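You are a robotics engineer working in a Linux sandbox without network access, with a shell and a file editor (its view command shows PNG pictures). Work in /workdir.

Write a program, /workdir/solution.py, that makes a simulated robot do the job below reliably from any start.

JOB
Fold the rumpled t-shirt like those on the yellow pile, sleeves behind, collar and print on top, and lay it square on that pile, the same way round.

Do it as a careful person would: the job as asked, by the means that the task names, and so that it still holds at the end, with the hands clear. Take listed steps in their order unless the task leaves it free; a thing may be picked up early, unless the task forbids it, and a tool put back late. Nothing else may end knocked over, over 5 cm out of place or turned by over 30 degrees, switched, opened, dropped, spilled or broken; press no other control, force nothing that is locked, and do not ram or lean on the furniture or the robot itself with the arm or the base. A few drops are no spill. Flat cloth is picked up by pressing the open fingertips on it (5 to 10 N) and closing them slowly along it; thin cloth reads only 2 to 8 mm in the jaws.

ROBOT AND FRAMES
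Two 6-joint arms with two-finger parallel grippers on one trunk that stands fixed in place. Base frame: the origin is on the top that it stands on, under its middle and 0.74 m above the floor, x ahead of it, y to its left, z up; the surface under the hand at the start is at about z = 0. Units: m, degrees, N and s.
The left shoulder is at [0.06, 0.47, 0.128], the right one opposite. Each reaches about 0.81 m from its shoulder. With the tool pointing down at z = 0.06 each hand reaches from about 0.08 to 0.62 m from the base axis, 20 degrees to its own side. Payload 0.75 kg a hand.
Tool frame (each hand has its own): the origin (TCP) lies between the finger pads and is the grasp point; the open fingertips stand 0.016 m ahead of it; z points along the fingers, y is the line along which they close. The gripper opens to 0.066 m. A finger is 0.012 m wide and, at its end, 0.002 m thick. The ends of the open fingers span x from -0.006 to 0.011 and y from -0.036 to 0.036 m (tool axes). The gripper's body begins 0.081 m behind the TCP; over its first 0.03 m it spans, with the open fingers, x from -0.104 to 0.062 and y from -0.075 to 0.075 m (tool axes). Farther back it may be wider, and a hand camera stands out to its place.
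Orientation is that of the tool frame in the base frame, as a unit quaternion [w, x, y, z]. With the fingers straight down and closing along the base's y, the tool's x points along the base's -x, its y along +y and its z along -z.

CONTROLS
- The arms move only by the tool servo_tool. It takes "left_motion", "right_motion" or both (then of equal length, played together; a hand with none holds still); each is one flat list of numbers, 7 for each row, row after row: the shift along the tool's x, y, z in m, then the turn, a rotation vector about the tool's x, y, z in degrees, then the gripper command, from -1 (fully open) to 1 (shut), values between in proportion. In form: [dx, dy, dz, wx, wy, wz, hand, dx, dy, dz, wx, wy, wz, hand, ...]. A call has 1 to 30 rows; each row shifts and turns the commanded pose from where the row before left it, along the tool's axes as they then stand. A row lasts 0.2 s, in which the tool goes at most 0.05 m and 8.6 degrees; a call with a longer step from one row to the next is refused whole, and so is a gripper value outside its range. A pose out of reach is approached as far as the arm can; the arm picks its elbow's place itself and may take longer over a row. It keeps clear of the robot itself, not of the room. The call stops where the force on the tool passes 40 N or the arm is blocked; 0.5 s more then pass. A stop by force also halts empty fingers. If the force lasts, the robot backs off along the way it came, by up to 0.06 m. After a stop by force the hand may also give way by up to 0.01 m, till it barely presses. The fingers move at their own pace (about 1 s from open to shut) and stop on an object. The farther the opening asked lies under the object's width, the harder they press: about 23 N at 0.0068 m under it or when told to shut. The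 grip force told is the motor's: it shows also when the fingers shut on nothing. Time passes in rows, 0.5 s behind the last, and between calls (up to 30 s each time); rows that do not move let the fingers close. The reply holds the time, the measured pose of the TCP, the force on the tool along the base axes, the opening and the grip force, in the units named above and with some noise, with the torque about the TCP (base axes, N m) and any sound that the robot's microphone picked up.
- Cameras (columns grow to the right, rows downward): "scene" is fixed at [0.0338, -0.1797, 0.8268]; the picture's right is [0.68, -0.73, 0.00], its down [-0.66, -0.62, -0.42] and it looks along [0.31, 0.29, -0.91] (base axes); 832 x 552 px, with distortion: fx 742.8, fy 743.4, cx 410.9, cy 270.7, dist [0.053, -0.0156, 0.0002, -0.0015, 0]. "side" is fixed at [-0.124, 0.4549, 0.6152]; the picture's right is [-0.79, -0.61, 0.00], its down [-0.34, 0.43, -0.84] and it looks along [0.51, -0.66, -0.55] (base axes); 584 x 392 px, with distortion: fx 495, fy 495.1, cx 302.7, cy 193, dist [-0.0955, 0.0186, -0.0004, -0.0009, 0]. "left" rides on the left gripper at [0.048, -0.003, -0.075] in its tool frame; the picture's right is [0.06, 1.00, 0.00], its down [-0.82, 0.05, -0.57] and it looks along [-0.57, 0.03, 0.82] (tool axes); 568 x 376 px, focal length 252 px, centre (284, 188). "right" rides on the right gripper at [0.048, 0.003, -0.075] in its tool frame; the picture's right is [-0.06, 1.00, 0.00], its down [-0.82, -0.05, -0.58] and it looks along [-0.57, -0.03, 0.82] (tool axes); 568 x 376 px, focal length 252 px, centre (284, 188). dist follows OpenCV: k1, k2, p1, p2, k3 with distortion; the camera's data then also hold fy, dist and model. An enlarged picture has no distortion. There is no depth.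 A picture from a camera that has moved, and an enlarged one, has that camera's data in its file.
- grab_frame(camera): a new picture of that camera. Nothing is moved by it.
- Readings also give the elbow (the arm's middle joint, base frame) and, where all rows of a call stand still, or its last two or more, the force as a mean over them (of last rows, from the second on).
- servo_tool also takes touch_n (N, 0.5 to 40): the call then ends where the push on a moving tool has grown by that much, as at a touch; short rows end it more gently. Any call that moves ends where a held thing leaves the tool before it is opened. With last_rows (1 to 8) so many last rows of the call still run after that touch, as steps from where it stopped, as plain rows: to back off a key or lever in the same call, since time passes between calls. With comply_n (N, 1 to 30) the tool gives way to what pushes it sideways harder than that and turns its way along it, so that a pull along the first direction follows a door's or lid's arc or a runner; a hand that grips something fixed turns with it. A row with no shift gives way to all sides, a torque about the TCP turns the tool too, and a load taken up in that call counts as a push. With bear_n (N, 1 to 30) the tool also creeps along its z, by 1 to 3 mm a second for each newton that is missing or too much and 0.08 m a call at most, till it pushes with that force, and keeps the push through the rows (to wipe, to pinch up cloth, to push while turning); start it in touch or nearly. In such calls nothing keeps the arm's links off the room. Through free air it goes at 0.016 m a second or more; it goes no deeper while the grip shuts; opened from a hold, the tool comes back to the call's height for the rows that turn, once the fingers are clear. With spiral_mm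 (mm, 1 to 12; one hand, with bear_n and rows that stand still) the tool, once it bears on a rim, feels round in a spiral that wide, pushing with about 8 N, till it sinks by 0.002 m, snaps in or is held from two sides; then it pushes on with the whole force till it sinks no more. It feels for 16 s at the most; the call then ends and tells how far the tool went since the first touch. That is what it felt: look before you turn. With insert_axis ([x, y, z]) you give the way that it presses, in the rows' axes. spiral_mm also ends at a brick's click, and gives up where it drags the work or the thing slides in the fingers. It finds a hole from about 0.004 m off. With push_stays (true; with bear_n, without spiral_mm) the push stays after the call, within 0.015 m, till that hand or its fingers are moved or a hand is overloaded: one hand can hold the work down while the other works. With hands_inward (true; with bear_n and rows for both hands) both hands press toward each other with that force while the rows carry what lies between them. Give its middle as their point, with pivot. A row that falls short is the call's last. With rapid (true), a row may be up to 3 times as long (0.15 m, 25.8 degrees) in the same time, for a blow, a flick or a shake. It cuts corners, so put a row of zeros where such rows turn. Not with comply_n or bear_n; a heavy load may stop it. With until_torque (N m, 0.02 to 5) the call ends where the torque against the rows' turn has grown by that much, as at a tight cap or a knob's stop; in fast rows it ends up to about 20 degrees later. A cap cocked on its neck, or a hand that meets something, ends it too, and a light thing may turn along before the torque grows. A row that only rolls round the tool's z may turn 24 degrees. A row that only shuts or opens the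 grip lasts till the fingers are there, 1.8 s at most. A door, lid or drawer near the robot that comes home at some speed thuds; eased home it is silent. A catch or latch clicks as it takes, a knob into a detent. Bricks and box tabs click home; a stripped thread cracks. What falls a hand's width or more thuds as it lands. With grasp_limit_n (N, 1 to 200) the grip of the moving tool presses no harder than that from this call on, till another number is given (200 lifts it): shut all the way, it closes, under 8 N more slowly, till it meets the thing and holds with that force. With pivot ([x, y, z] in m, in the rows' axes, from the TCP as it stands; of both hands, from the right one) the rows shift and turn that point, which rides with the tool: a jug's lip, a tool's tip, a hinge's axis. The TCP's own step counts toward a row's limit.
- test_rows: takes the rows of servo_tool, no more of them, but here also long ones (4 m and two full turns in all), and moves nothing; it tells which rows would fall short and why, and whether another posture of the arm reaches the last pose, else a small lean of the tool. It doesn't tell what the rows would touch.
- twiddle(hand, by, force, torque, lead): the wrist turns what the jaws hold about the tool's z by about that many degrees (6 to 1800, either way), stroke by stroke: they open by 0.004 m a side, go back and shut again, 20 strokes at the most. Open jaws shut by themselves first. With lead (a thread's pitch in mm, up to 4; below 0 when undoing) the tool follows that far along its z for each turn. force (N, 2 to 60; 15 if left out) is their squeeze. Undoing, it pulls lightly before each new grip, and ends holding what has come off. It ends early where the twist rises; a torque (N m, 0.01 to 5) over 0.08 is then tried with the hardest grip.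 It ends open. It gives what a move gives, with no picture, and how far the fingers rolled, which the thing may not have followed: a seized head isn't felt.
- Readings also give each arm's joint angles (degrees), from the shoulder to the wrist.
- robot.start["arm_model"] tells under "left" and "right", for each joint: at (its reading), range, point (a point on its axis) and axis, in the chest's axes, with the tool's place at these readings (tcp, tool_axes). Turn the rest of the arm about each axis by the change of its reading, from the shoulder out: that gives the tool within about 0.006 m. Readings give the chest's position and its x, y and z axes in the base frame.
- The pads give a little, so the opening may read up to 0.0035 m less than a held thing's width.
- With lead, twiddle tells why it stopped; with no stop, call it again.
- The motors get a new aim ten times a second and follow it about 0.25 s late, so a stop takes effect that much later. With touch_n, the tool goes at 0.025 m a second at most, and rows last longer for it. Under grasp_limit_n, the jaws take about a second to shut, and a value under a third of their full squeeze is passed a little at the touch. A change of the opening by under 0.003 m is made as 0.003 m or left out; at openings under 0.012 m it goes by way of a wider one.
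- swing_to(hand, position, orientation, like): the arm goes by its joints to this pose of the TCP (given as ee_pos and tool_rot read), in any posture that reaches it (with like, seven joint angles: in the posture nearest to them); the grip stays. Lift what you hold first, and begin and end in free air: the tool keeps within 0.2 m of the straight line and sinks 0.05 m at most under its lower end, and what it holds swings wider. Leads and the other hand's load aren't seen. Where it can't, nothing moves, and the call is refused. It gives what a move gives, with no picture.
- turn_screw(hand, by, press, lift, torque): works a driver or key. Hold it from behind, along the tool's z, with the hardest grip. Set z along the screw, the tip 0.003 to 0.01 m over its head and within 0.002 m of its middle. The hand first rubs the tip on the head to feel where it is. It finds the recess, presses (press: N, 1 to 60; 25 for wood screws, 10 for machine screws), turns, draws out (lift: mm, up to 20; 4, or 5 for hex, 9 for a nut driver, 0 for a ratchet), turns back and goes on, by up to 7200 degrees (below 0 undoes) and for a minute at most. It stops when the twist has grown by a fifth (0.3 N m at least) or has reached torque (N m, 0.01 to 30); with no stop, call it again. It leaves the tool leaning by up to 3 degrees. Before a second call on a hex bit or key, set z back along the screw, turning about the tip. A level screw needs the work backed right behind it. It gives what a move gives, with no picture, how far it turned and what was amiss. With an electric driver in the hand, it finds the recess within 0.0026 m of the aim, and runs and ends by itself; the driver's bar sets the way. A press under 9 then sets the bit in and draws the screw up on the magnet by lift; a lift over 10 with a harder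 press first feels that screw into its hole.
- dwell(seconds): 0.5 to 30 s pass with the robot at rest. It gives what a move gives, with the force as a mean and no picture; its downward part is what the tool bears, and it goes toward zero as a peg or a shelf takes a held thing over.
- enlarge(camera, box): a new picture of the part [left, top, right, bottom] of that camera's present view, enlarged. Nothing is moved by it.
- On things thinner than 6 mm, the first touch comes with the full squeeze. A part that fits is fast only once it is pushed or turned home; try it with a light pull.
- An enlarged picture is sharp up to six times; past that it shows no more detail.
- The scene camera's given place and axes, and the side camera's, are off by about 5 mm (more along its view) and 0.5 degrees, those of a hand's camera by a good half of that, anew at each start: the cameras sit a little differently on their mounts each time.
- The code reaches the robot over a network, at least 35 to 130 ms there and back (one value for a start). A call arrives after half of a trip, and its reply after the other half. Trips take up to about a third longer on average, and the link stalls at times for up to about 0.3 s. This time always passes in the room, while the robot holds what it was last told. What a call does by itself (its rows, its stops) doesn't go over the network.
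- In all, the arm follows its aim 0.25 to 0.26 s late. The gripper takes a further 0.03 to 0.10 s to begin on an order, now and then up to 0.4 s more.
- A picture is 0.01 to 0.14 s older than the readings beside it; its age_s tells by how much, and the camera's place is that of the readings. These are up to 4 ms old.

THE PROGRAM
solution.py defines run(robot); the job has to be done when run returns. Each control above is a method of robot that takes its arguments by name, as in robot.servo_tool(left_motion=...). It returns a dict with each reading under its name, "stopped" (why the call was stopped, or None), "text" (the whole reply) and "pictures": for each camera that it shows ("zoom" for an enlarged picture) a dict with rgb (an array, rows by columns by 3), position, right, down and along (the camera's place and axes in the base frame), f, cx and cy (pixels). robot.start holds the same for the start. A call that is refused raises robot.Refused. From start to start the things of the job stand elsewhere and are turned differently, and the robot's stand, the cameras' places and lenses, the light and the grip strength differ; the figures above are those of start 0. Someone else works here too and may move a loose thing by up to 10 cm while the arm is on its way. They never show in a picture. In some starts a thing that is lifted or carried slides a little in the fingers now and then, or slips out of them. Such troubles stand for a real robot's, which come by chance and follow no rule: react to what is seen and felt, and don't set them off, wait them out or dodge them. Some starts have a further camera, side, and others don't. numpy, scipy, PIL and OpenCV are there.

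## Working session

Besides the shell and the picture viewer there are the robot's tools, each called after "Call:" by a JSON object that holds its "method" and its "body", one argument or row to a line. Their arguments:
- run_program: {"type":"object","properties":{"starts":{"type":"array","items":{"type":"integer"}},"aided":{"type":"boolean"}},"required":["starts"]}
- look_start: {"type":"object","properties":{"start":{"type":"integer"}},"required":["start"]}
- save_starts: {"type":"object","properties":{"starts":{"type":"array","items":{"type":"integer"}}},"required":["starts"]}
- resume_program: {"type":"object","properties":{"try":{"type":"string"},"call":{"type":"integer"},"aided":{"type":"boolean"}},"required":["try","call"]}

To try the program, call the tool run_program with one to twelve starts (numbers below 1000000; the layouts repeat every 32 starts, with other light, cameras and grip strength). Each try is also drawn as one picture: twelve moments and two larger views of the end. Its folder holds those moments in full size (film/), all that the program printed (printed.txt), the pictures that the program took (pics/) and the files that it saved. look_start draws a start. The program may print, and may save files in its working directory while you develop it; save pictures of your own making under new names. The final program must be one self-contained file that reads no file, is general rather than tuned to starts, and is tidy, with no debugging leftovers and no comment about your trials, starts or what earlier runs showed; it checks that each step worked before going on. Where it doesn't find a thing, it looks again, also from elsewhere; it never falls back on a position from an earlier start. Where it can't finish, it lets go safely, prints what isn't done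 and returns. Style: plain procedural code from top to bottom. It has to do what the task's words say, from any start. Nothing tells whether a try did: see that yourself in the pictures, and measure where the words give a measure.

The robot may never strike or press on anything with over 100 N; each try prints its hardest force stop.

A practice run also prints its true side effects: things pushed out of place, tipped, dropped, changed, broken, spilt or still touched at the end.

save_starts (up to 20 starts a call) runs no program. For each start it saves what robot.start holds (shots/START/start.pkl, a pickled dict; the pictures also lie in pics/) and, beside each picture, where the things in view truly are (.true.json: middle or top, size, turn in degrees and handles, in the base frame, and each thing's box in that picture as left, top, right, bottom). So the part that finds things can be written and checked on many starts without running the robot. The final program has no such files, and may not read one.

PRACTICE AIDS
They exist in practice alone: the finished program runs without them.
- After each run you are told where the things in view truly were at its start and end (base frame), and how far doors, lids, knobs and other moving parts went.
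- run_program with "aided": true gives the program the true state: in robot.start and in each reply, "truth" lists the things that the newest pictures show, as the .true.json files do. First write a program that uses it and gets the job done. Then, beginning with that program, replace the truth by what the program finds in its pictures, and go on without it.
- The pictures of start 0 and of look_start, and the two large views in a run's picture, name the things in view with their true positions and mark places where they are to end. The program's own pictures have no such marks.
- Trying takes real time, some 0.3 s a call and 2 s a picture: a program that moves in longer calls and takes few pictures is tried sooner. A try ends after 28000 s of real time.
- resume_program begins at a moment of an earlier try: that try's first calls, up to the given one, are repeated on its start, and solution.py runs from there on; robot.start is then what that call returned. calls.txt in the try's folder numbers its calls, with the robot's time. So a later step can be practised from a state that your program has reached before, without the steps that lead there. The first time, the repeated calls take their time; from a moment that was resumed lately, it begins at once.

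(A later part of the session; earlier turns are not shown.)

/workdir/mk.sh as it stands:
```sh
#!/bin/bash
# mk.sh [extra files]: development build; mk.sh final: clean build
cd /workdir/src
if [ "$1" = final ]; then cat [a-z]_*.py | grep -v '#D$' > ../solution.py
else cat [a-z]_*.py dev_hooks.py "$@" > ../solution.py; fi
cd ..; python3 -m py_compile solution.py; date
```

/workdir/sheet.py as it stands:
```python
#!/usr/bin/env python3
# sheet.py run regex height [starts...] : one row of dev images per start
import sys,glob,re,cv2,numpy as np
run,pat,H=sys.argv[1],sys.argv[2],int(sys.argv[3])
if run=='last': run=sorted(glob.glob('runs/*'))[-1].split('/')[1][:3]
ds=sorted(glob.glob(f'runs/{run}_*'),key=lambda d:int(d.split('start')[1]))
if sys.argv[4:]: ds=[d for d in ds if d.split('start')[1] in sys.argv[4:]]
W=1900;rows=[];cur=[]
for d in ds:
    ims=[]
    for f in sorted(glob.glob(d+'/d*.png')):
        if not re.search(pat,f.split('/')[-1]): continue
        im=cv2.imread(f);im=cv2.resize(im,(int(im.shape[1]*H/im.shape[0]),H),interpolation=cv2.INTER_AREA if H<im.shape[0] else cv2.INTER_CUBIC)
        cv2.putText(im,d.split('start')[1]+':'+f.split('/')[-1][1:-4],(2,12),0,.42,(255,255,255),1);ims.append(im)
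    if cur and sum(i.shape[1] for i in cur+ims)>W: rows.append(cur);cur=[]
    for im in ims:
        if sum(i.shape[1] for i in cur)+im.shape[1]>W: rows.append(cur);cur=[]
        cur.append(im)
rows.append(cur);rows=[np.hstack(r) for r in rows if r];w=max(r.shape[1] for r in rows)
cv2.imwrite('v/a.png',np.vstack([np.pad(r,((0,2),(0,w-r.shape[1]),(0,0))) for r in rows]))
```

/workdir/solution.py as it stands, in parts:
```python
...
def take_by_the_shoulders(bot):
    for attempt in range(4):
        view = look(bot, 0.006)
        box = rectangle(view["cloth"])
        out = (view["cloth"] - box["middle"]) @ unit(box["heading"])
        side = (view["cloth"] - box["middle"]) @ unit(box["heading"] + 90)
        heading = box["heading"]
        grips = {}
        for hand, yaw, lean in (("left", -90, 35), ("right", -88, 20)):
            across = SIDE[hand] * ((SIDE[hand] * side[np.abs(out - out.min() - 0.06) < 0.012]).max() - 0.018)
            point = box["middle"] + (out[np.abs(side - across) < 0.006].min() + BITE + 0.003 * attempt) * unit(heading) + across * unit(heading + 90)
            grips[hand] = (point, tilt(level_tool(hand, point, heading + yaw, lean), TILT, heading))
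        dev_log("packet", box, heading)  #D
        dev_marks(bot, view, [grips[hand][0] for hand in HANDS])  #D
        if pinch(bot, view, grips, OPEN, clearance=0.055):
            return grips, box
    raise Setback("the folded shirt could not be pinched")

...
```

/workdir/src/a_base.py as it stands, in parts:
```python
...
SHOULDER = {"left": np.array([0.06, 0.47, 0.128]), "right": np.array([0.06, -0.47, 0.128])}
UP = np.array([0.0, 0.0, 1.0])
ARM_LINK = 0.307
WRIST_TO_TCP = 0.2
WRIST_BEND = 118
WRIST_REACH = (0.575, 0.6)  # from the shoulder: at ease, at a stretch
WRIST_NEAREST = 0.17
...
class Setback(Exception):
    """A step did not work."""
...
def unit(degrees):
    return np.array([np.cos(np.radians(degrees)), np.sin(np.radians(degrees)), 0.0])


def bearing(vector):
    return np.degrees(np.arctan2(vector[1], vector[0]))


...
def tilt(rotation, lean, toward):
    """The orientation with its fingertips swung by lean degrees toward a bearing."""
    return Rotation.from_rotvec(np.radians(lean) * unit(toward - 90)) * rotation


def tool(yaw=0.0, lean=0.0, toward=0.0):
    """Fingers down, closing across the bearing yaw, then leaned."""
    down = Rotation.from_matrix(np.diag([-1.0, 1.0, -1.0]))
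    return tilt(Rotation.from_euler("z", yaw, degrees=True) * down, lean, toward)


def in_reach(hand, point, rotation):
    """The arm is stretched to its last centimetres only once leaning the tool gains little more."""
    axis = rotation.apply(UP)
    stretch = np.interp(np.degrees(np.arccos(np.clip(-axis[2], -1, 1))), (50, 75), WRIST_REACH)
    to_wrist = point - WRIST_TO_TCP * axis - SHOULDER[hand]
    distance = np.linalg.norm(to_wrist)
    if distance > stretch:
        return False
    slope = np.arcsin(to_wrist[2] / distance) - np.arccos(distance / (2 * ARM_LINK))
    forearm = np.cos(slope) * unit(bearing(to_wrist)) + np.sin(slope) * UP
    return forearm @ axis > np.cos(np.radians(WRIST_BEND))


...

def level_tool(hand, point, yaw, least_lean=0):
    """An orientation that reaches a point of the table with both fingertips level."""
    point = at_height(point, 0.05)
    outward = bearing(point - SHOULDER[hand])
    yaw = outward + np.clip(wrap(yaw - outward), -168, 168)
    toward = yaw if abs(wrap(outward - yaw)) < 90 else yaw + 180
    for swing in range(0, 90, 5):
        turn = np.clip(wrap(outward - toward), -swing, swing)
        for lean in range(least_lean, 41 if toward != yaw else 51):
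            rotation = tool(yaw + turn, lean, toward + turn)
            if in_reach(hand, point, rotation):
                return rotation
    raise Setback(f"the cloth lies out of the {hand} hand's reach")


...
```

```bash
cd /workdir; python3 - <<'E'
s=open('src/a_base.py').read()
i=s.index('def in_reach'); j=s.index('def level_tool')
s=s[:i]+'''def arm(hand, point, rotation):
    """From the shoulder to the elbow and to the wrist, for a pose of the tool."""
    wrist = point - WRIST_TO_TCP * rotation.apply(UP) - SHOULDER[hand]
    distance = np.linalg.norm(wrist)
    slope = np.arcsin(wrist[2] / distance) + np.arccos(min(distance / (2 * ARM_LINK), 1))
    return ARM_LINK * (np.cos(slope) * unit(bearing(wrist)) + np.sin(slope) * UP), wrist


def in_reach(hand, point, rotation):
    """The arm is stretched to its last centimetres only once leaning the tool gains little more."""
    axis = rotation.apply(UP)
    stretch = np.interp(np.degrees(np.arccos(np.clip(-axis[2], -1, 1))), (50, 75), WRIST_REACH)
    elbow, wrist = arm(hand, point, rotation)
    return np.linalg.norm(wrist) <= stretch and (wrist - elbow) @ axis > ARM_LINK * np.cos(np.radians(WRIST_BEND))


def cramped(hand, point, rotation):
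    """The wrist would come too near the shoulder, or the left elbow swing out toward the wall."""
    elbow, wrist = arm(hand, point, rotation)
    return np.hypot(*wrist[:2]) < WRIST_NEAREST or (hand == "left" and elbow[1] > 0.035)


def lean_to_reach(hand, point, rotation):
    """The orientation leaned away from the shoulder, or toward it, as far as the arm needs."""
    outward = bearing(point - SHOULDER[hand])
    way = -1 if cramped(hand, point, rotation) else 1
    for lean in np.arange(0, 110, 0.5):
        leaned = tilt(rotation, way * lean, outward)
        if in_reach(hand, point, leaned) and not cramped(hand, point, leaned):
            return leaned
    raise Setback(f"a place is out of the {hand} hand's reach")


'''+s[j:]
open('src/a_base.py','w').write(s)
s=open('src/exp6.txt').read()
s=s.replace('''(("left", -90, 35), ("right", -88, 20))''','''(("left", -90, 30), ("right", 90, 15))''')
open('src/exp6.txt','w').write(s)
E
./mk.sh exp6.txt
```

```text
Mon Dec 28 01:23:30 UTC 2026
```

Call:
{"method": "resume_program", "body": {
  "try": "037_start30",
  "call": 111,
  "aided": true
}}

```text
start 30: the program ran to its end; ended at 183 s after 7 calls; force stops 1, the hardest at 40 N; side effects: gift tee is still touched; picture: runs/039_start30/film.png
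truly, at the start (base frame, m): yellow t-shirt middle [0.333, 0.052, 0.023], its own corners (two of the hem, then the upper outer ends) [[0.423, 0.056, 0.002], [0.365, 0.126, 0.015], [0.293, 0.149, 0.011], [0.349, -0.054, 0.001]], the middle of its top edge [0.233, 0.104, 0.015], 24% lying open; folded yellow t-shirt middle [0.303, -0.315, 0.051], turned -90.0 degrees; folded yellow t-shirt middle [0.303, -0.321, 0.03], turned -89.0 degrees; folded white t-shirt middle [0.323, 0.507, 0.071], turned -91.0 degrees; folded yellow t-shirt middle [0.308, -0.316, 0.01], turned -91.0 degrees; folded white t-shirt middle [0.324, 0.504, 0.05], turned -90.0 degrees; folded white t-shirt middle [0.322, 0.499, 0.03], turned -89.0 degrees; folded white t-shirt middle [0.328, 0.505, 0.01], turned -91.0 degrees
truly, at the end (base frame, m): yellow t-shirt middle [0.264, 0.052, 0.014], its own corners (two of the hem, then the upper outer ends) [[0.2, 0.046, 0.014], [0.172, 0.014, 0.009], [0.254, 0.097, 0.02], [0.244, 0.034, 0.014]], the middle of its top edge [0.163, 0.05, 0.002], 27% lying open; folded yellow t-shirt middle [0.303, -0.315, 0.051], turned -90.0 degrees; folded yellow t-shirt middle [0.308, -0.316, 0.01], turned -91.0 degrees; folded yellow t-shirt middle [0.303, -0.321, 0.03], turned -89.0 degrees; folded white t-shirt middle [0.322, 0.499, 0.03], turned -89.0 degrees; folded white t-shirt middle [0.324, 0.504, 0.05], turned -90.0 degrees; folded white t-shirt middle [0.328, 0.505, 0.01], turned -91.0 degrees; folded white t-shirt middle [0.323, 0.507, 0.071], turned -91.0 degrees
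Setback('a move ended early (stopped in row 3 (left hand): the force on the tool passed its limit at 40 N (the readings are from after the stop); the commanded pose is now the measured one)') take_by_the_shoulders
```

```bash
cd /workdir; d=$(ls -d runs/* | tail -1); grep -vE "STOP|^ " $d/log.txt | cut -c1-300; grep STOP $d/log.txt | sed 's/|/\n/g' | grep -E "pos|reach|angles" | cut -c1-300; ./sheet.py last 'marks|match|pinched|hung' 400
```

```text
#0 resumed 111
#2 look t=175.4 err {left=[-0.013, -0.001, 0.0] right=[-0.017, 0.002, 0.0]} own [[0.2000 0.0460 0.0140] [0.1720 0.0150 0.0090] [0.2540 0.0980 0.0200] [0.2440 0.0340 0.0140]] neck [0.1630 0.0500 0.0020] 0.2700 0.0520
#2 packet {middle=[0.2628, 0.0514, 0.0] heading=-1.5482 length=0.2070 width=0.1777} -1.5482
#2 ELBOW [-0.0094, 0.5049, 0.425] [0.2894, 0.352, 0.229]
#4 match left [0.1921, 0.1211] shift [0.002, -0.004] total [-0.011, -0.005] score 0.9627
#5 match right [0.1799, -0.0129] shift [0.01, -0.016] total [-0.007, -0.014] score 0.9437
#7 NOTE stopped in row 3 (left hand): the force on the tool passed its limit at 40 N (the readings are from after the stop); the commanded pose is now the measured one 
#7 Traceback (most recent call last):
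<run_path>.Setback: a move ended early (stopped in row 3 (left hand): the force on the tool passed its limit at 40 N (the readings are from after the stop); the commanded pose is now the measured one)

 left_ee_pos: [0.1801, 0.1231, 0.0277] 
 left_joint angles: [72.9, 1.5, 0.0, 139.1, -30.7, 7.2, 6.2] 
 right_ee_pos: [0.172, -0.0261, 0.0284] 
 right_joint angles: [81.4, 19.0, 0.0, 107.5, -21.5, 37.4, 6.4] 
 chest position: [-0.0002, 0.0001, 0.1279] 
 stopped in row 3 (left hand): the force on the tool passed its limit at 40 N (the readings are from after the stop); the commanded pose is now the measured one {left=[[0.1787, 0.1183, 0.0235] Rotation.from_matrix(array([[ 0.15275982,  0.96557323,  0.21055348],
```

View /workdir/v/a.png

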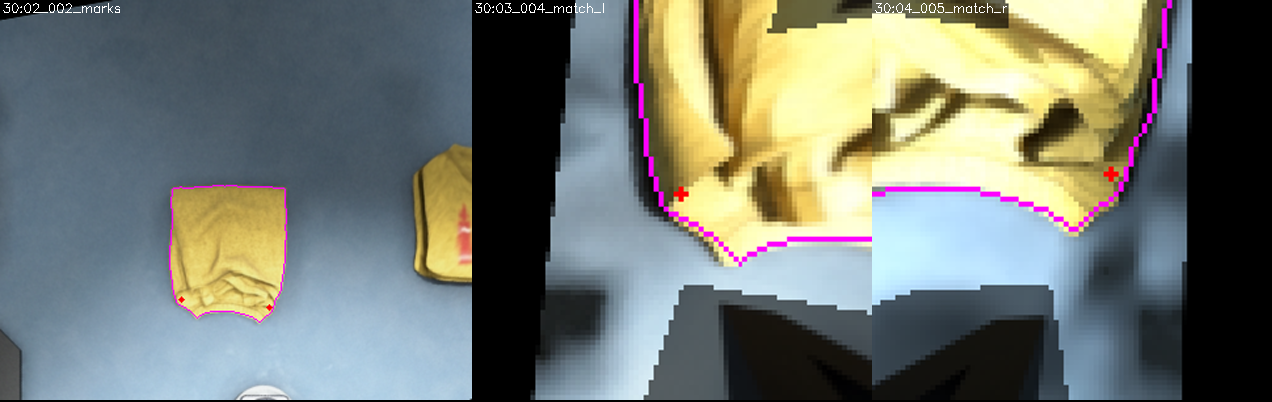

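```bash
cd /workdir; wc -l src/*; cat src/a_base.py
```

```text
  455 src/a_base.py
   39 src/b_pile.py
  174 src/c_spread.py
   91 src/d_fold.py
  106 src/dev_hooks.py
   93 src/e_lay.py
   48 src/exp1.txt
   56 src/exp2.txt
   68 src/exp3.txt
    8 src/exp4.txt
   15 src/exp5.txt
   31 src/exp6.txt
   35 src/z_run.py
 1219 total
"""Fold the rumpled t-shirt and lay it on the yellow pile.

The shirt is stretched by its cuffs and laid face down with the collar toward the robot.
Its sides are folded in and its hem is folded up to the collar. Both hands then lift it by
the corners of that fold and draw it onto the pile, which turns the print to the top.
"""
import cv2
import numpy as np
from scipy import ndimage, stats
from scipy.spatial.transform import Rotation

HANDS = ("left", "right")
SIDE = {"left": 1, "right": -1}
SHOULDER = {"left": np.array([0.06, 0.47, 0.128]), "right": np.array([0.06, -0.47, 0.128])}
UP = np.array([0.0, 0.0, 1.0])
ARM_LINK = 0.307
WRIST_TO_TCP = 0.2
WRIST_BEND = 118
WRIST_REACH = (0.575, 0.6)  # from the shoulder: at ease, at a stretch
WRIST_NEAREST = 0.17
FULL_OPENING = 0.066
TOUCH_Z = 0.02  # height of the TCP when the fingertips stand on flat cloth
CELL = 0.002  # cell size of the maps of the table
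TABLE = (0.04, 0.65, -0.52, 0.40)  # x and y limits of those maps

# Measures of the shirt, flat.
CUFF_SPAN = 0.43  # between the grips when it is stretched by its cuffs
BODY_WIDTH = 0.29
LENGTH = 0.378  # from the hem to the tips of the collar
SHOULDER_POINT = (0.35, 0.085)  # on the shoulder seam: from the hem, from the middle line


class Setback(Exception):
    """A step did not work."""


# ---------------------------------------------------------------- geometry

def unit(degrees):
    return np.array([np.cos(np.radians(degrees)), np.sin(np.radians(degrees)), 0.0])


def bearing(vector):
    return np.degrees(np.arctan2(vector[1], vector[0]))


def wrap(degrees):
    return (degrees + 180) % 360 - 180


def at_height(point, z):
    return np.array([point[0], point[1], z])


def tilt(rotation, lean, toward):
    """The orientation with its fingertips swung by lean degrees toward a bearing."""
    return Rotation.from_rotvec(np.radians(lean) * unit(toward - 90)) * rotation


def tool(yaw=0.0, lean=0.0, toward=0.0):
    """Fingers down, closing across the bearing yaw, then leaned."""
    down = Rotation.from_matrix(np.diag([-1.0, 1.0, -1.0]))
    return tilt(Rotation.from_euler("z", yaw, degrees=True) * down, lean, toward)


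def arm(hand, point, rotation):
    """From the shoulder to the elbow and to the wrist, for a pose of the tool."""
    wrist = point - WRIST_TO_TCP * rotation.apply(UP) - SHOULDER[hand]
    distance = np.linalg.norm(wrist)
    slope = np.arcsin(wrist[2] / distance) + np.arccos(min(distance / (2 * ARM_LINK), 1))
    return ARM_LINK * (np.cos(slope) * unit(bearing(wrist)) + np.sin(slope) * UP), wrist


def in_reach(hand, point, rotation):
    """The arm is stretched to its last centimetres only once leaning the tool gains little more."""
    axis = rotation.apply(UP)
    stretch = np.interp(np.degrees(np.arccos(np.clip(-axis[2], -1, 1))), (50, 75), WRIST_REACH)
    elbow, wrist = arm(hand, point, rotation)
    return np.linalg.norm(wrist) <= stretch and (wrist - elbow) @ axis > ARM_LINK * np.cos(np.radians(WRIST_BEND))


def cramped(hand, point, rotation):
    """The wrist would come too near the shoulder, or the left elbow swing out toward the wall."""
    elbow, wrist = arm(hand, point, rotation)
    return np.hypot(*wrist[:2]) < WRIST_NEAREST or (hand == "left" and elbow[1] > 0.035)


def lean_to_reach(hand, point, rotation):
    """The orientation leaned away from the shoulder, or toward it, as far as the arm needs."""
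    outward = bearing(point - SHOULDER[hand])
    way = -1 if cramped(hand, point, rotation) else 1
    for lean in np.arange(0, 110, 0.5):
        leaned = tilt(rotation, way * lean, outward)
        if in_reach(hand, point, leaned) and not cramped(hand, point, leaned):
            return leaned
    raise Setback(f"a place is out of the {hand} hand's reach")


def level_tool(hand, point, yaw, least_lean=0):
    """An orientation that reaches a point of the table with both fingertips level."""
    point = at_height(point, 0.05)
    outward = bearing(point - SHOULDER[hand])
    yaw = outward + np.clip(wrap(yaw - outward), -168, 168)
    toward = yaw if abs(wrap(outward - yaw)) < 90 else yaw + 180
    for swing in range(0, 90, 5):
        turn = np.clip(wrap(outward - toward), -swing, swing)
        for lean in range(least_lean, 41 if toward != yaw else 51):
            rotation = tool(yaw + turn, lean, toward + turn)
            if in_reach(hand, point, rotation):
                return rotation
    raise Setback(f"the cloth lies out of the {hand} hand's reach")


# ---------------------------------------------------------------- moving the arms

def position(bot, hand):
    return np.array(bot["reading"][hand + "_ee_pos"])


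def orientation(bot, hand):
    w, x, y, z = bot["reading"][hand + "_tool_rot"]
    return Rotation.from_quat([x, y, z, w])


def holds(bot, hand, thickness=0.0002):
    return bot["reading"][hand + "_finger_gap"] > thickness


def goal(point=None, rotation=None, opening=None):
    """An aim for one hand; what is left out stays as it is. An opening of 0 shuts it."""
    return point, rotation, opening


def play(bot, paths):
    """Sends each hand's list of aims to the robot, row by row."""
    for first in range(0, len(next(iter(paths.values()))), 30):
        motions = {}
        for hand, path in paths.items():
            rows = []
            for point, rotation, opening in path[first:first + 30]:
                old_point, old_rotation, _ = bot["aim"][hand]
                rows += [*old_rotation.inv().apply(point - old_point),
                         *(old_rotation.inv() * rotation).as_rotvec(degrees=True),
                         1 - 2 * opening / FULL_OPENING]
                bot["aim"][hand] = (point, rotation, opening)
            motions[hand + "_motion"] = [float(value) for value in rows]
        reply = bot["reading"] = bot["robot"].servo_tool(**motions)
        dev_call(bot, reply)  #D
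        astray = any(np.linalg.norm(position(bot, hand) - bot["aim"][hand][0]) > 0.04 for hand in paths)
        if reply["stopped"] or astray or "out of reach" in reply["text"]:
            dev_log("STOP", reply["text"].replace("\n", " | "), bot["aim"])  #D
            for hand in paths:
                bot["aim"][hand] = (position(bot, hand), orientation(bot, hand), bot["aim"][hand][2])
            raise Setback(f"a move ended early ({reply['stopped'] or 'out of reach'})")


def between(start, end, share):
    turn = (start[1].inv() * end[1]).as_rotvec()
    return start[0] + share * (end[0] - start[0]), start[1] * Rotation.from_rotvec(share * turn), end[2]


def divide(starts, ends, stride):
    """Equal steps, the same number for each hand, that keep to a row's limits."""
    count = 1
    for hand, end in ends.items():
        turn = np.degrees((starts[hand][1].inv() * end[1]).magnitude())
        way = np.linalg.norm(end[0] - starts[hand][0])
        count = max(count, int(np.ceil(max(way / stride, turn / 8.4) - 1e-6)))
    return [{hand: between(starts[hand], end, step / count) for hand, end in ends.items()}
            for step in range(1, count + 1)]


def move(bot, *stations, stride=0.04):
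    """Goes through the stations, each a dict of goals by hand, by stride metres a row."""
    hands = [hand for hand in HANDS if any(hand in station for station in stations)]
    asked = {hand: bot["aim"][hand] for hand in hands}
    reached = dict(asked)
    rows = []
    for station in stations:
        ends = {hand: tuple(old if new is None else new for old, new in zip(asked[hand], station.get(hand, goal())))
                for hand in hands}
        for step in divide(asked, ends, stride):
            step = {hand: (point, lean_to_reach(hand, point, rotation), opening)
                    for hand, (point, rotation, opening) in step.items()}
            rows += divide(reached, step, 0.049)
            dev_elbow(step)  #D
            reached = step
        asked = ends
    play(bot, {hand: [row[hand] for row in rows] for hand in hands})


def park(bot):
    """Takes both hands up and aside, out of the scene camera's view of the shirt."""
    move(bot, {hand: goal(np.array([0.33, 0.42 * SIDE[hand], 0.26]), tool(), FULL_OPENING) for hand in HANDS},
         stride=0.048)


def release(bot, hands, opening=0.03):
    """Opens the fingers a little and draws them out of the cloth."""
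    back = {hand: bot["aim"][hand][0] - 0.03 * bot["aim"][hand][1].apply(UP) for hand in hands}
    move(bot, {hand: goal(opening=opening) for hand in hands}, {hand: goal(back[hand]) for hand in hands},
         stride=0.015)
    move(bot, {hand: goal(back[hand] + 0.05 * UP) for hand in hands})


def carry(bot, *stations, stride=0.04):
    """Moves with cloth in the fingers and checks that it is still there."""
    move(bot, *stations, stride=stride)
    for hand in stations[-1]:
        if not holds(bot, hand):
            raise Setback(f"the cloth slipped out of the {hand} hand")


def arch(bot, ends, height, end_z=0.028, steps=10):
    """Carries the cloth over an arch to each hand's end, given as (point of the map, orientation)."""
    stations = []
    for share in np.arange(1, steps + 1) / steps:
        z = TOUCH_Z + (end_z - TOUCH_Z) * share + height * np.sin(np.pi * share)
        station = {}
        for hand, (point, rotation) in ends.items():
            place, turned, _ = between(bot["aim"][hand], (point + bot["offset"][hand], rotation, 0),
                                       (1 - np.cos(np.pi * share)) / 2)
            station[hand] = goal(at_height(place, z), turned)
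        stations.append(station)
    carry(bot, *stations, stride=0.03)
    dev_rep(bot, "folded")  #D


def fold_over(bot, ends, height, end_z=0.028, steps=10):
    arch(bot, ends, height, end_z, steps)
    release(bot, ends, 0.022)


# ---------------------------------------------------------------- seeing

def picture(bot, camera):
    reply = bot["robot"].grab_frame(camera=camera)
    dev_call(bot, reply)  #D
    return reply["pictures"][camera]


def project(camera, points):
    """Pixels of points of the base frame; points behind the camera land outside the picture."""
    rays = points - np.array(camera["position"])
    depth = np.maximum(rays @ np.array(camera["along"]), 1e-4)
    x, y = rays @ np.array(camera["right"]) / depth, rays @ np.array(camera["down"]) / depth
    if camera.get("dist") is not None:
        k1, k2, p1, p2, k3 = camera["dist"]
        r2 = np.minimum(x * x + y * y, 1.0)
        radial = 1 + k1 * r2 + k2 * r2 ** 2 + k3 * r2 ** 3
        x, y = (x * radial + 2 * p1 * x * y + p2 * (r2 + 2 * x * x),
                y * radial + p1 * (r2 + 2 * y * y) + 2 * p2 * x * y)
    pixels = np.stack([camera["cx"] + camera["f"] * x, camera["cy"] + camera.get("fy", camera["f"]) * y], -1)
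    return np.clip(pixels, -1e4, 1e4).astype(np.float32)


def grid(x0, x1, y0, y1, z):
    """The points of a level map, rows along x and columns along y."""
    x, y = np.meshgrid(np.arange(x0, x1, CELL), np.arange(y0, y1, CELL), indexing="ij")
    return np.stack([x, y, np.full_like(x, z)], -1)


def top_view(camera, points):
    """The picture's colours at the points of a map, and which of them are in view."""
    pixels = project(camera, points)
    height, width = camera["rgb"].shape[:2]
    inside = (pixels >= 1).all(-1) & (pixels[..., 0] < width - 2) & (pixels[..., 1] < height - 2)
    smooth = cv2.GaussianBlur(np.ascontiguousarray(camera["rgb"]), (0, 0), 0.8)
    return cv2.remap(smooth, pixels[..., 0], pixels[..., 1], cv2.INTER_LINEAR).astype(float), inside


def hand_view(bot, hand, points):
    """A top view by a hand's camera; what lies behind the fingers counts as out of view."""
    camera = picture(bot, hand)
    colours, inside = top_view(camera, points)
    to_tool = orientation(bot, hand).inv()
    eye = to_tool.apply(np.array(camera["position"]) - position(bot, hand))
    rays = to_tool.apply((points - np.array(camera["position"])).reshape(-1, 3)).reshape(points.shape)
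    to_tips = (0.016 - eye[2]) / np.maximum(rays[..., 2], 1e-4)
    past_fingers = np.minimum(to_tips, (eye[0] + 0.012) / np.maximum(-rays[..., 0], 1e-4))
    before = eye[0] + to_tips * rays[..., 0] > 0.016
    through = np.abs(eye[1] + past_fingers * rays[..., 1]) < bot["reading"][hand + "_finger_gap"] / 2 - 0.005
    return colours, inside & (before | through)


def is_yellow(colours):
    red, green, blue = np.moveaxis(colours, -1, 0)
    least = np.interp(green, (235, 252), (0.25, 0.1))  # overexposed yellow turns pale
    return (green - blue > least * green) & (red > 0.92 * green) & (green > 0.68 * red) & (green > 25)


def is_print(colours):
    """The red and the green of the print; its blue is too like the table."""
    red, green, blue = np.moveaxis(colours, -1, 0)
    return ((red > 1.55 * green) & (red > 70)) | ((green > 1.1 * red) & (green > 1.2 * blue) & (green > 50))


def disc(radius):
    size = 2 * int(round(radius / CELL)) + 1
    return cv2.getStructuringElement(cv2.MORPH_ELLIPSE, (size, size))


def cloth_in(colours):
    """Yellow cloth with its print."""
    yellow = cv2.morphologyEx(is_yellow(colours).astype(np.uint8), cv2.MORPH_OPEN, disc(CELL))
    ink = is_print(colours) & (cv2.dilate(yellow, disc(0.012)) > 0)
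    cloth = yellow | ink.astype(np.uint8)
    near_ink = cv2.dilate(ink.astype(np.uint8), disc(0.035))
    bridged = cv2.morphologyEx(cloth, cv2.MORPH_CLOSE, disc(0.016)) & near_ink
    return ndimage.binary_fill_holes(cloth | bridged)


def patches(mask):
    """The connected parts of a mask, the largest first."""
    labels, count = ndimage.label(mask)
    sizes = np.bincount(labels.ravel())[1:]
    return [labels == index + 1 for index in np.argsort(-sizes)[:count] if sizes[index] * CELL ** 2 > 0.004]


def look(bot, level=0.005):
    """Parks the hands and maps the shirt with the scene camera."""
    park(bot)
    points = grid(*TABLE, level)
    for name in ("scene", "scene", "side"):
        if name not in bot["cameras"]:
            continue
        camera = picture(bot, name)
        colours, inside = top_view(camera, points)
        found = patches(cloth_in(colours) & inside & ~behind_pile(bot["pile"], camera, points + bot["offset"]["right"]))
        if found:
            view = {"points": points, "colours": colours, "mask": found[0], "cloth": points[found[0]] * [1, 1, 0],
                    "camera": camera}
            dev_view(bot, view)  #D
            return view
    raise Setback("the shirt is not to be seen")


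def behind_pile(pile, camera, points):
    """Which points of a map the pile covers or hides from a camera."""
    eye = np.array(camera["position"])
    hidden = np.zeros(points.shape[:2], bool)
    for z in np.linspace(0, pile["top"], 4):
        offsets = eye + (points - eye) * (eye[2] - z) / (eye[2] - points[..., 2:]) - pile["middle"]
        hidden |= ((np.abs(offsets @ unit(pile["heading"])) < pile["length"] / 2 + 0.025)
                   & (np.abs(offsets @ unit(pile["heading"] + 90)) < pile["width"] / 2 + 0.025))
    return hidden


def find_offset(bot, hand, view, point, expected, spread=0.04):
    """Where a hand's camera sees the cloth round a point of a map, as an offset from the map.

    Returns None where the two do not agree near the expected offset.
    """
    half, search = int(2 * spread / CELL), int(0.036 / CELL)
    middle = np.round((point[:2] - view["points"][0, 0, :2]) / CELL).astype(int)
    corner = view["points"][0, 0] + CELL * np.append(middle - half, 0) + expected
    size = (2 * half + 0.5) * CELL
    points = grid(corner[0], corner[0] + size, corner[1], corner[1] + size, corner[2])
    colours, inside = hand_view(bot, hand, points)
    weights = inside * np.exp(-((points - point - expected)[..., :2] ** 2).sum(-1) / (2 * spread ** 2))
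    seen = np.where(cloth_in(colours), weights, -weights) / max(weights.sum(), 1e-6)
    mapped = np.pad(view["mask"], 2 * (half + search))
    row, column = middle + half + search
    mapped = mapped[row:row + 2 * (half + search) + 1, column:column + 2 * (half + search) + 1]
    score = cv2.matchTemplate(np.where(mapped, 1, -1).astype(np.float32), seen.astype(np.float32), cv2.TM_CCORR)
    shifts = CELL * (search - np.moveaxis(np.indices(score.shape), 0, -1))
    best = np.unravel_index(np.argmax(score - 2.0 * np.linalg.norm(shifts, axis=-1)), score.shape)
    dev_match(bot, hand, colours, inside, mapped, best, score[best], shifts[best], point, expected)  #D
    if score[best] < 0.7 or np.abs(shifts[best]).max() > 0.032:
        return None
    return expected + np.append(shifts[best], 0.0)


def outline_of(view):
    contours, _ = cv2.findContours(view["mask"].astype(np.uint8), cv2.RETR_EXTERNAL, cv2.CHAIN_APPROX_NONE)
    cells = max(contours, key=len)[:, 0]
    return view["points"][cells[:, 1], cells[:, 0]] * [1, 1, 0]


def tip(points, direction, depth=0.004):
    """The middle of the points that lie farthest toward a bearing."""
    along = points @ unit(direction)
    return points[along > along.max() - depth].mean(0)


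# ---------------------------------------------------------------- pinching cloth

def hover(bot, view, grips, clearance=0.045, spread=0.04):
    """Brings the open hands over their grips, given as (point of the map, orientation), and looks again.

    Returns each hand's offset from the map there, or None if the cloth is no longer where the map has it.
    """
    above = {hand: at_height(point + bot["offset"][hand], TOUCH_Z) - clearance * rotation.apply(UP)
             for hand, (point, rotation) in grips.items()}
    move(bot, {hand: goal(above[hand] + 0.07 * UP, grips[hand][1], FULL_OPENING) for hand in grips},
         {hand: goal(above[hand]) for hand in grips}, stride=0.048)
    offsets = {hand: find_offset(bot, hand, view, grips[hand][0], bot["offset"][hand], spread) for hand in grips}
    if any(offset is None for offset in offsets.values()):
        move(bot, {hand: goal(above[hand] + 0.07 * UP) for hand in grips})
        return None
    return offsets


def descend(bot, points, z, opening):
    """Lowers the hands onto points, allowing for how far they trail their aims."""
    move(bot, {hand: goal(opening=opening) for hand in points})
    station = {}
    for hand, point in points.items():
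        trailing = np.clip(position(bot, hand) - bot["aim"][hand][0], -0.01, 0.01)
        overshoot = 0.002 * unit(bearing(point - SHOULDER[hand]))
        margin = 0.04 * (1 + bot["aim"][hand][1].apply(UP)[2])  # a leaned hand touches sooner
        station[hand] = goal(at_height(point - 0.7 * trailing - overshoot, z + margin))
    move(bot, station, stride=0.02)


def press(bot, hands, force=10.0):
    """Lowers the hands in small steps till the fingertips bear on the table."""
    for _ in range(6):
        station = {}
        for hand in hands:
            missing = force - bot["reading"][hand + "_wrist_force"][2]
            if missing > 1.5 and position(bot, hand)[2] - bot["aim"][hand][0][2] < 0.022:
                station[hand] = goal(bot["aim"][hand][0] - min(0.003 + missing / 1000, 0.01) * UP)
        if not station:
            return
        move(bot, station)


def shut(bot, hands):
    """Shuts the fingers; if they bear too hard on the table as they close, eases the hands and goes on."""
    try:
        move(bot, {hand: goal(opening=0.0) for hand in hands})
    except Setback:
        move(bot, {hand: goal(position(bot, hand) - 0.003 * UP) for hand in hands})
        move(bot, {hand: goal(opening=0.0) for hand in hands})


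def pinch(bot, view, grips, opening, clearance=0.045):
    """Pinches the cloth at the grips and tells whether all hands have it; if not, they are free again."""
    offsets = hover(bot, view, grips, clearance)
    if offsets is None:
        return False
    for hand, offset in offsets.items():
        bot["looks"][hand] += 1
        bot["offset"][hand] += (offset - bot["offset"][hand]) / min(bot["looks"][hand], 2)
    descend(bot, {hand: grips[hand][0] + offsets[hand] for hand in grips}, 0.017, opening)
    press(bot, grips)
    shut(bot, grips)
    dev_pinch(bot, {hand: grips[hand][0] + offsets[hand] for hand in grips})  #D
    if all(holds(bot, hand, 0.001) for hand in grips):
        return True
    release(bot, grips, opening)
    return False
```

```bash
cd /workdir; cat src/b_pile.py src/c_spread.py
```

```text
# ---------------------------------------------------------------- the pile

def rectangle(points):
    """Middle, heading (the one nearest to x), length and width of the least box round points."""
    (x, y), _, angle = cv2.minAreaRect((1000 * points[:, :2]).astype(np.float32))
    heading = (angle + 45) % 90 - 45
    return {"middle": np.array([x, y, 0]) / 1000, "heading": heading,
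            "length": np.ptp(points @ unit(heading)), "width": np.ptp(points @ unit(heading + 90))}


def view_from_above(bot, middle, level):
    """Maps the yellow, printed thing under a place with the right hand's camera."""
    move(bot, {"right": goal(at_height(middle - [0.035, 0, 0], 0.33), tool(0, 20, 180), FULL_OPENING)}, stride=0.048)
    points = grid(middle[0] - 0.22, middle[0] + 0.22, middle[1] - 0.22, middle[1] + 0.22, level)
    colours, inside = hand_view(bot, "right", points)
    dev_image(bot, "above", colours * (0.4 + 0.6 * inside[..., None]))  #D
    for mask in patches(cloth_in(colours) & inside):
        if (is_print(colours) & mask).sum() * CELL ** 2 > 0.0005:
            cut = (ndimage.binary_dilation(mask) & ~inside).sum() * CELL
            return {"points": points, "colours": colours, "mask": mask, "cloth": points[mask] * [1, 1, 0], "cut": cut}
    return None


def find_pile(bot, guesses):
    """Looks down from the guessed places till the whole yellow pile is in view."""
    for middle in guesses:
        for _ in range(3):
            view = view_from_above(bot, middle, PILE_TOP)
            if view is None:
                break
            pile = {**rectangle(view["cloth"]), "top": PILE_TOP, "view": view}
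            dev_log("pile", pile["middle"], pile["heading"], pile["length"], pile["width"], view["cut"])  #D
            if np.linalg.norm(pile["middle"] - middle) < 0.02 or view["cut"] < 0.02:
                return pile
            middle = pile["middle"]
    raise Setback("the yellow pile is not to be seen")


PILE_TOP = 0.06
# ---------------------------------------------------------------- spreading the shirt

def cuff_grip(hand, outline, index, inward):
    """Where to take the cuff at a corner of the outline: by its edge if that lies flat, else by its tip."""
    corner = outline[index]
    for way in (1, -1):
        run = outline[(index + way * np.arange(60)) % len(outline)]
        run = run[:np.argmax(np.linalg.norm(run - corner, axis=1) > 0.062) + 1]
        along = bearing(run[-1] - run[len(run) // 5])
        across = (run - run[-1]) @ unit(along + 90)
        if len(run) > 20 and np.abs(across[len(run) // 5:]).max() < 0.003 and abs(wrap(along - inward)) > 45:
            normal = along + 90 * np.sign(wrap(inward - along))
            point = run[len(run) // 3] - 0.008 * unit(normal)
            return point, level_tool(hand, point, normal + 90 * SIDE[hand])
    point = corner + 0.012 * unit(inward)
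    return point, level_tool(hand, point, inward + 90 * SIDE[hand])


def heap_grips(view):
    """Grips at the two ends of the shirt's longest extent, which are likely to be its cuffs."""
    outline = outline_of(view)
    spans = outline[:, None] - outline[None]
    length = np.linalg.norm(spans, axis=-1)
    left, right = np.unravel_index(np.argmax(length * (spans @ unit(105) > 0)), length.shape)
    across = bearing(outline[left] - outline[right])
    return {"left": cuff_grip("left", outline, left, across + 180), "right": cuff_grip("right", outline, right, across)}


def stretched(middle, direction, span, z, yaws=(0, 0)):
    """A station with the left hand toward a bearing from the middle and the right one opposite."""
    return {hand: goal(np.array([*middle, z]) + SIDE[hand] * span / 2 * unit(direction), tool(yaw))
            for hand, yaw in zip(HANDS, yaws)}


def lifted(bot, z):
    return {hand: goal(at_height(bot["aim"][hand][0], z)) for hand in HANDS}


def lay_sideways(bot):
    """Opens the heap by its cuffs and lays it down a quarter turn on, so that the hands can swap cuffs."""
    for _ in range(5):
        view = look(bot, 0.012)
        if pinch(bot, view, heap_grips(view), 0.05, clearance=0.06):
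            break
    else:
        raise Setback("the cuffs could not be pinched")
    turning = [stretched((0.33, 0.05), 110, 0.3, 0.26, (15, 25)),
               stretched((0.34, 0.04), 120, CUFF_SPAN, 0.31, (20, 30)),
               stretched((0.345, 0.09), 150, 0.41, 0.33, (35, 45)),
               stretched((0.345, 0.12), 165, 0.40, 0.30, (45, 50))]
    # Going back over the table at the end unrolls the collar end, which hangs ahead of the body.
    laying = [stretched((0.35, y), 180, 0.40, z, (45, 45)) for y, z in
              ((0.02, 0.20), (-0.10, 0.13), (-0.10, 0.08), (-0.06, 0.045), (0.0, 0.03), (0.02, 0.03))]
    carry(bot, lifted(bot, 0.1), *turning, *laying)
    release(bot, HANDS)


def work_place(pile):
    """Where the shirt is to be folded: its sleeve clear of the pile, its hem in reach of both hands."""
    cuff_line = np.array([0.23, max(0.02, pile["middle"][1] + 0.385), 0.0])
    heading = bearing(np.array([0.49, 0.03, 0.0]) - cuff_line) * 0.6
    return {"hem": cuff_line + 0.305 * unit(heading), "heading": heading}


def lay_face_down(bot, direction):
    """Takes the cuffs, the left hand the one toward a bearing, and draws the shirt out toward the robot."""
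    for attempt in range(5):
        view = look(bot, 0.01)
        grips = {}
        for hand in HANDS:
            outward = direction + 90 - 90 * SIDE[hand]
            point = tip(view["cloth"], outward, 0.01) - (0.008 + 0.003 * attempt) * unit(outward)
            grips[hand] = (point, level_tool(hand, point, direction / 2 - 45))
        if pinch(bot, view, grips, 0.04):
            break
    else:
        raise Setback("the cuffs could not be pinched")
    place = work_place(bot["pile"])
    turning = [stretched((0.35, 0.03), 25, 0.40, 0.26, (-35, -35)),
               stretched((0.40, 0.04), 62, CUFF_SPAN, 0.345, (-15, -15)),
               stretched((0.48, 0.04), 80, CUFF_SPAN, 0.345)]
    laying = [stretched(on_shirt(place, up, 0)[:2], place["heading"] + 87, CUFF_SPAN, z, [place["heading"]] * 2)
              for up, z in ((-0.045, 0.345), (-0.035, 0.30), (0.025, 0.25), (0.115, 0.17), (0.23, 0.07), (0.305, 0.03))]
    carry(bot, lifted(bot, 0.1), *(turning if direction < 45 else []), *laying)
    release(bot, HANDS)


def edge_line(along, across, stations):
    """Slope and intercept of the edge where across is greatest, robustly, over stations of along."""
    edge = [(station, across[near].max()) for station in stations
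            if (near := np.abs(along - station) < CELL).any()]
    if len(edge) < 5:
        raise Setback("the shirt has no straight edge where one should be")
    slope, intercept = stats.theilslopes([value for _, value in edge], [station for station, _ in edge],
                                         method="joint")[:2]
    return slope, intercept


def body_frame(view, heading=0.0):
    """The middle of the hem, the bearing from the collar to it and the width of the body there."""
    cloth = view["cloth"]
    hem = tip(cloth, heading, 0.1)
    for _ in range(4):
        out, side = (cloth - hem) @ unit(heading), (cloth - hem) @ unit(heading + 90)
        slope, end = edge_line(side, out, np.arange(-0.07, 0.071, 0.01))
        stations = end - np.arange(0.02, 0.125, 0.01)
        left, right = edge_line(out, side, stations), edge_line(out, -side, stations)
        left_edge, right_edge = np.polyval(left, end - 0.04), -np.polyval(right, end - 0.04)
        hem = hem + end * unit(heading) + (left_edge + right_edge) / 2 * unit(heading + 90)
        heading += np.degrees(np.arctan((left[0] - right[0]) / 4 - slope / 2))
    return {"hem": hem, "heading": heading, "width": left_edge - right_edge}


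def on_shirt(body, up, side):
    """The point so far from the hem toward the collar and so far to the left of the middle line."""
    return body["hem"] - up * unit(body["heading"]) + side * unit(body["heading"] + 90)


def shirt_coordinates(body, points):
    offsets = points - body["hem"]
    return -offsets @ unit(body["heading"]), offsets @ unit(body["heading"] + 90)


def hem_corner(view, body, sign, inset):
    """The grip on the side edge of the body just above the hem, on the left (1) or right (-1) of the middle line."""
    up, side = shirt_coordinates(body, view["cloth"])
    corner = np.argmax(sign * side - 1.5 * up)
    edge = (sign * side)[np.abs(up - up[corner] - 0.012) < 0.004].max()
    return on_shirt(body, up[corner] + 0.012, sign * (edge - inset))


def hem_grips(view, body, inset, bite):
    """Grips across the hem near its two ends, the cameras facing each other."""
    up, side = shirt_coordinates(body, view["cloth"])
    grips = {}
    for hand in HANDS:
        across = SIDE[hand] * ((SIDE[hand] * side[up < 0.03]).max() - inset)
        point = on_shirt(body, up[np.abs(side - across) < 0.006].min() + bite, across)
        grips[hand] = (point, level_tool(hand, point, body["heading"] + 85 * SIDE[hand], 18))
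    return grips


def turn_collar_out(bot):
    """The collar end falls back over the body as the shirt is laid; raises the hem like a page till it drops open."""
    for attempt in range(4):
        view = look(bot)
        body = body_frame(view)
        grips = hem_grips(view, body, 0.016, 0.004 + 0.003 * attempt)
        dev_log("body", body)  #D
        if pinch(bot, view, grips, 0.032):
            break
    else:
        raise Setback("the hem could not be pinched")
    up, side = shirt_coordinates(body, view["cloth"])
    crease = up[np.abs(side) < 0.1].max()
    dev_log("crease", crease)  #D

    def raised(frame, pivot, radius, degrees):
        """The hem so far round a line across the shirt; near the robot the fingers lean toward it."""
        station = {}
        for hand, (point, _) in grips.items():
            spot = on_shirt(frame, pivot - radius * np.cos(np.radians(degrees)), shirt_coordinates(body, point)[1])
            spot = at_height(spot + bot["offset"][hand], max(0.028, 0.01 + radius * np.sin(np.radians(degrees))))
            yaw = frame["heading"] + 85 * SIDE[hand]
            low, high = (spot, tool(yaw, 18, yaw + 180), 0), (spot, tool(60 * SIDE[hand], 30, 180), 0)
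            station[hand] = goal(*between(low, high, np.clip((degrees - 30) / 80, 0, 1))[:2])
        return station

    place = work_place(bot["pile"])
    carry(bot, *[raised(body, crease, crease - 0.012, degrees) for degrees in np.linspace(15, 113, 6)])
    carry(bot, *[raised(body, crease, crease - 0.012, degrees) for degrees in (90, 70)],
          *[raised(place, crease + lag, crease, degrees) for lag, degrees in ((0.035, 50), (0.015, 25), (0.005, 0))],
          stride=0.03)
    release(bot, HANDS, 0.022)
```

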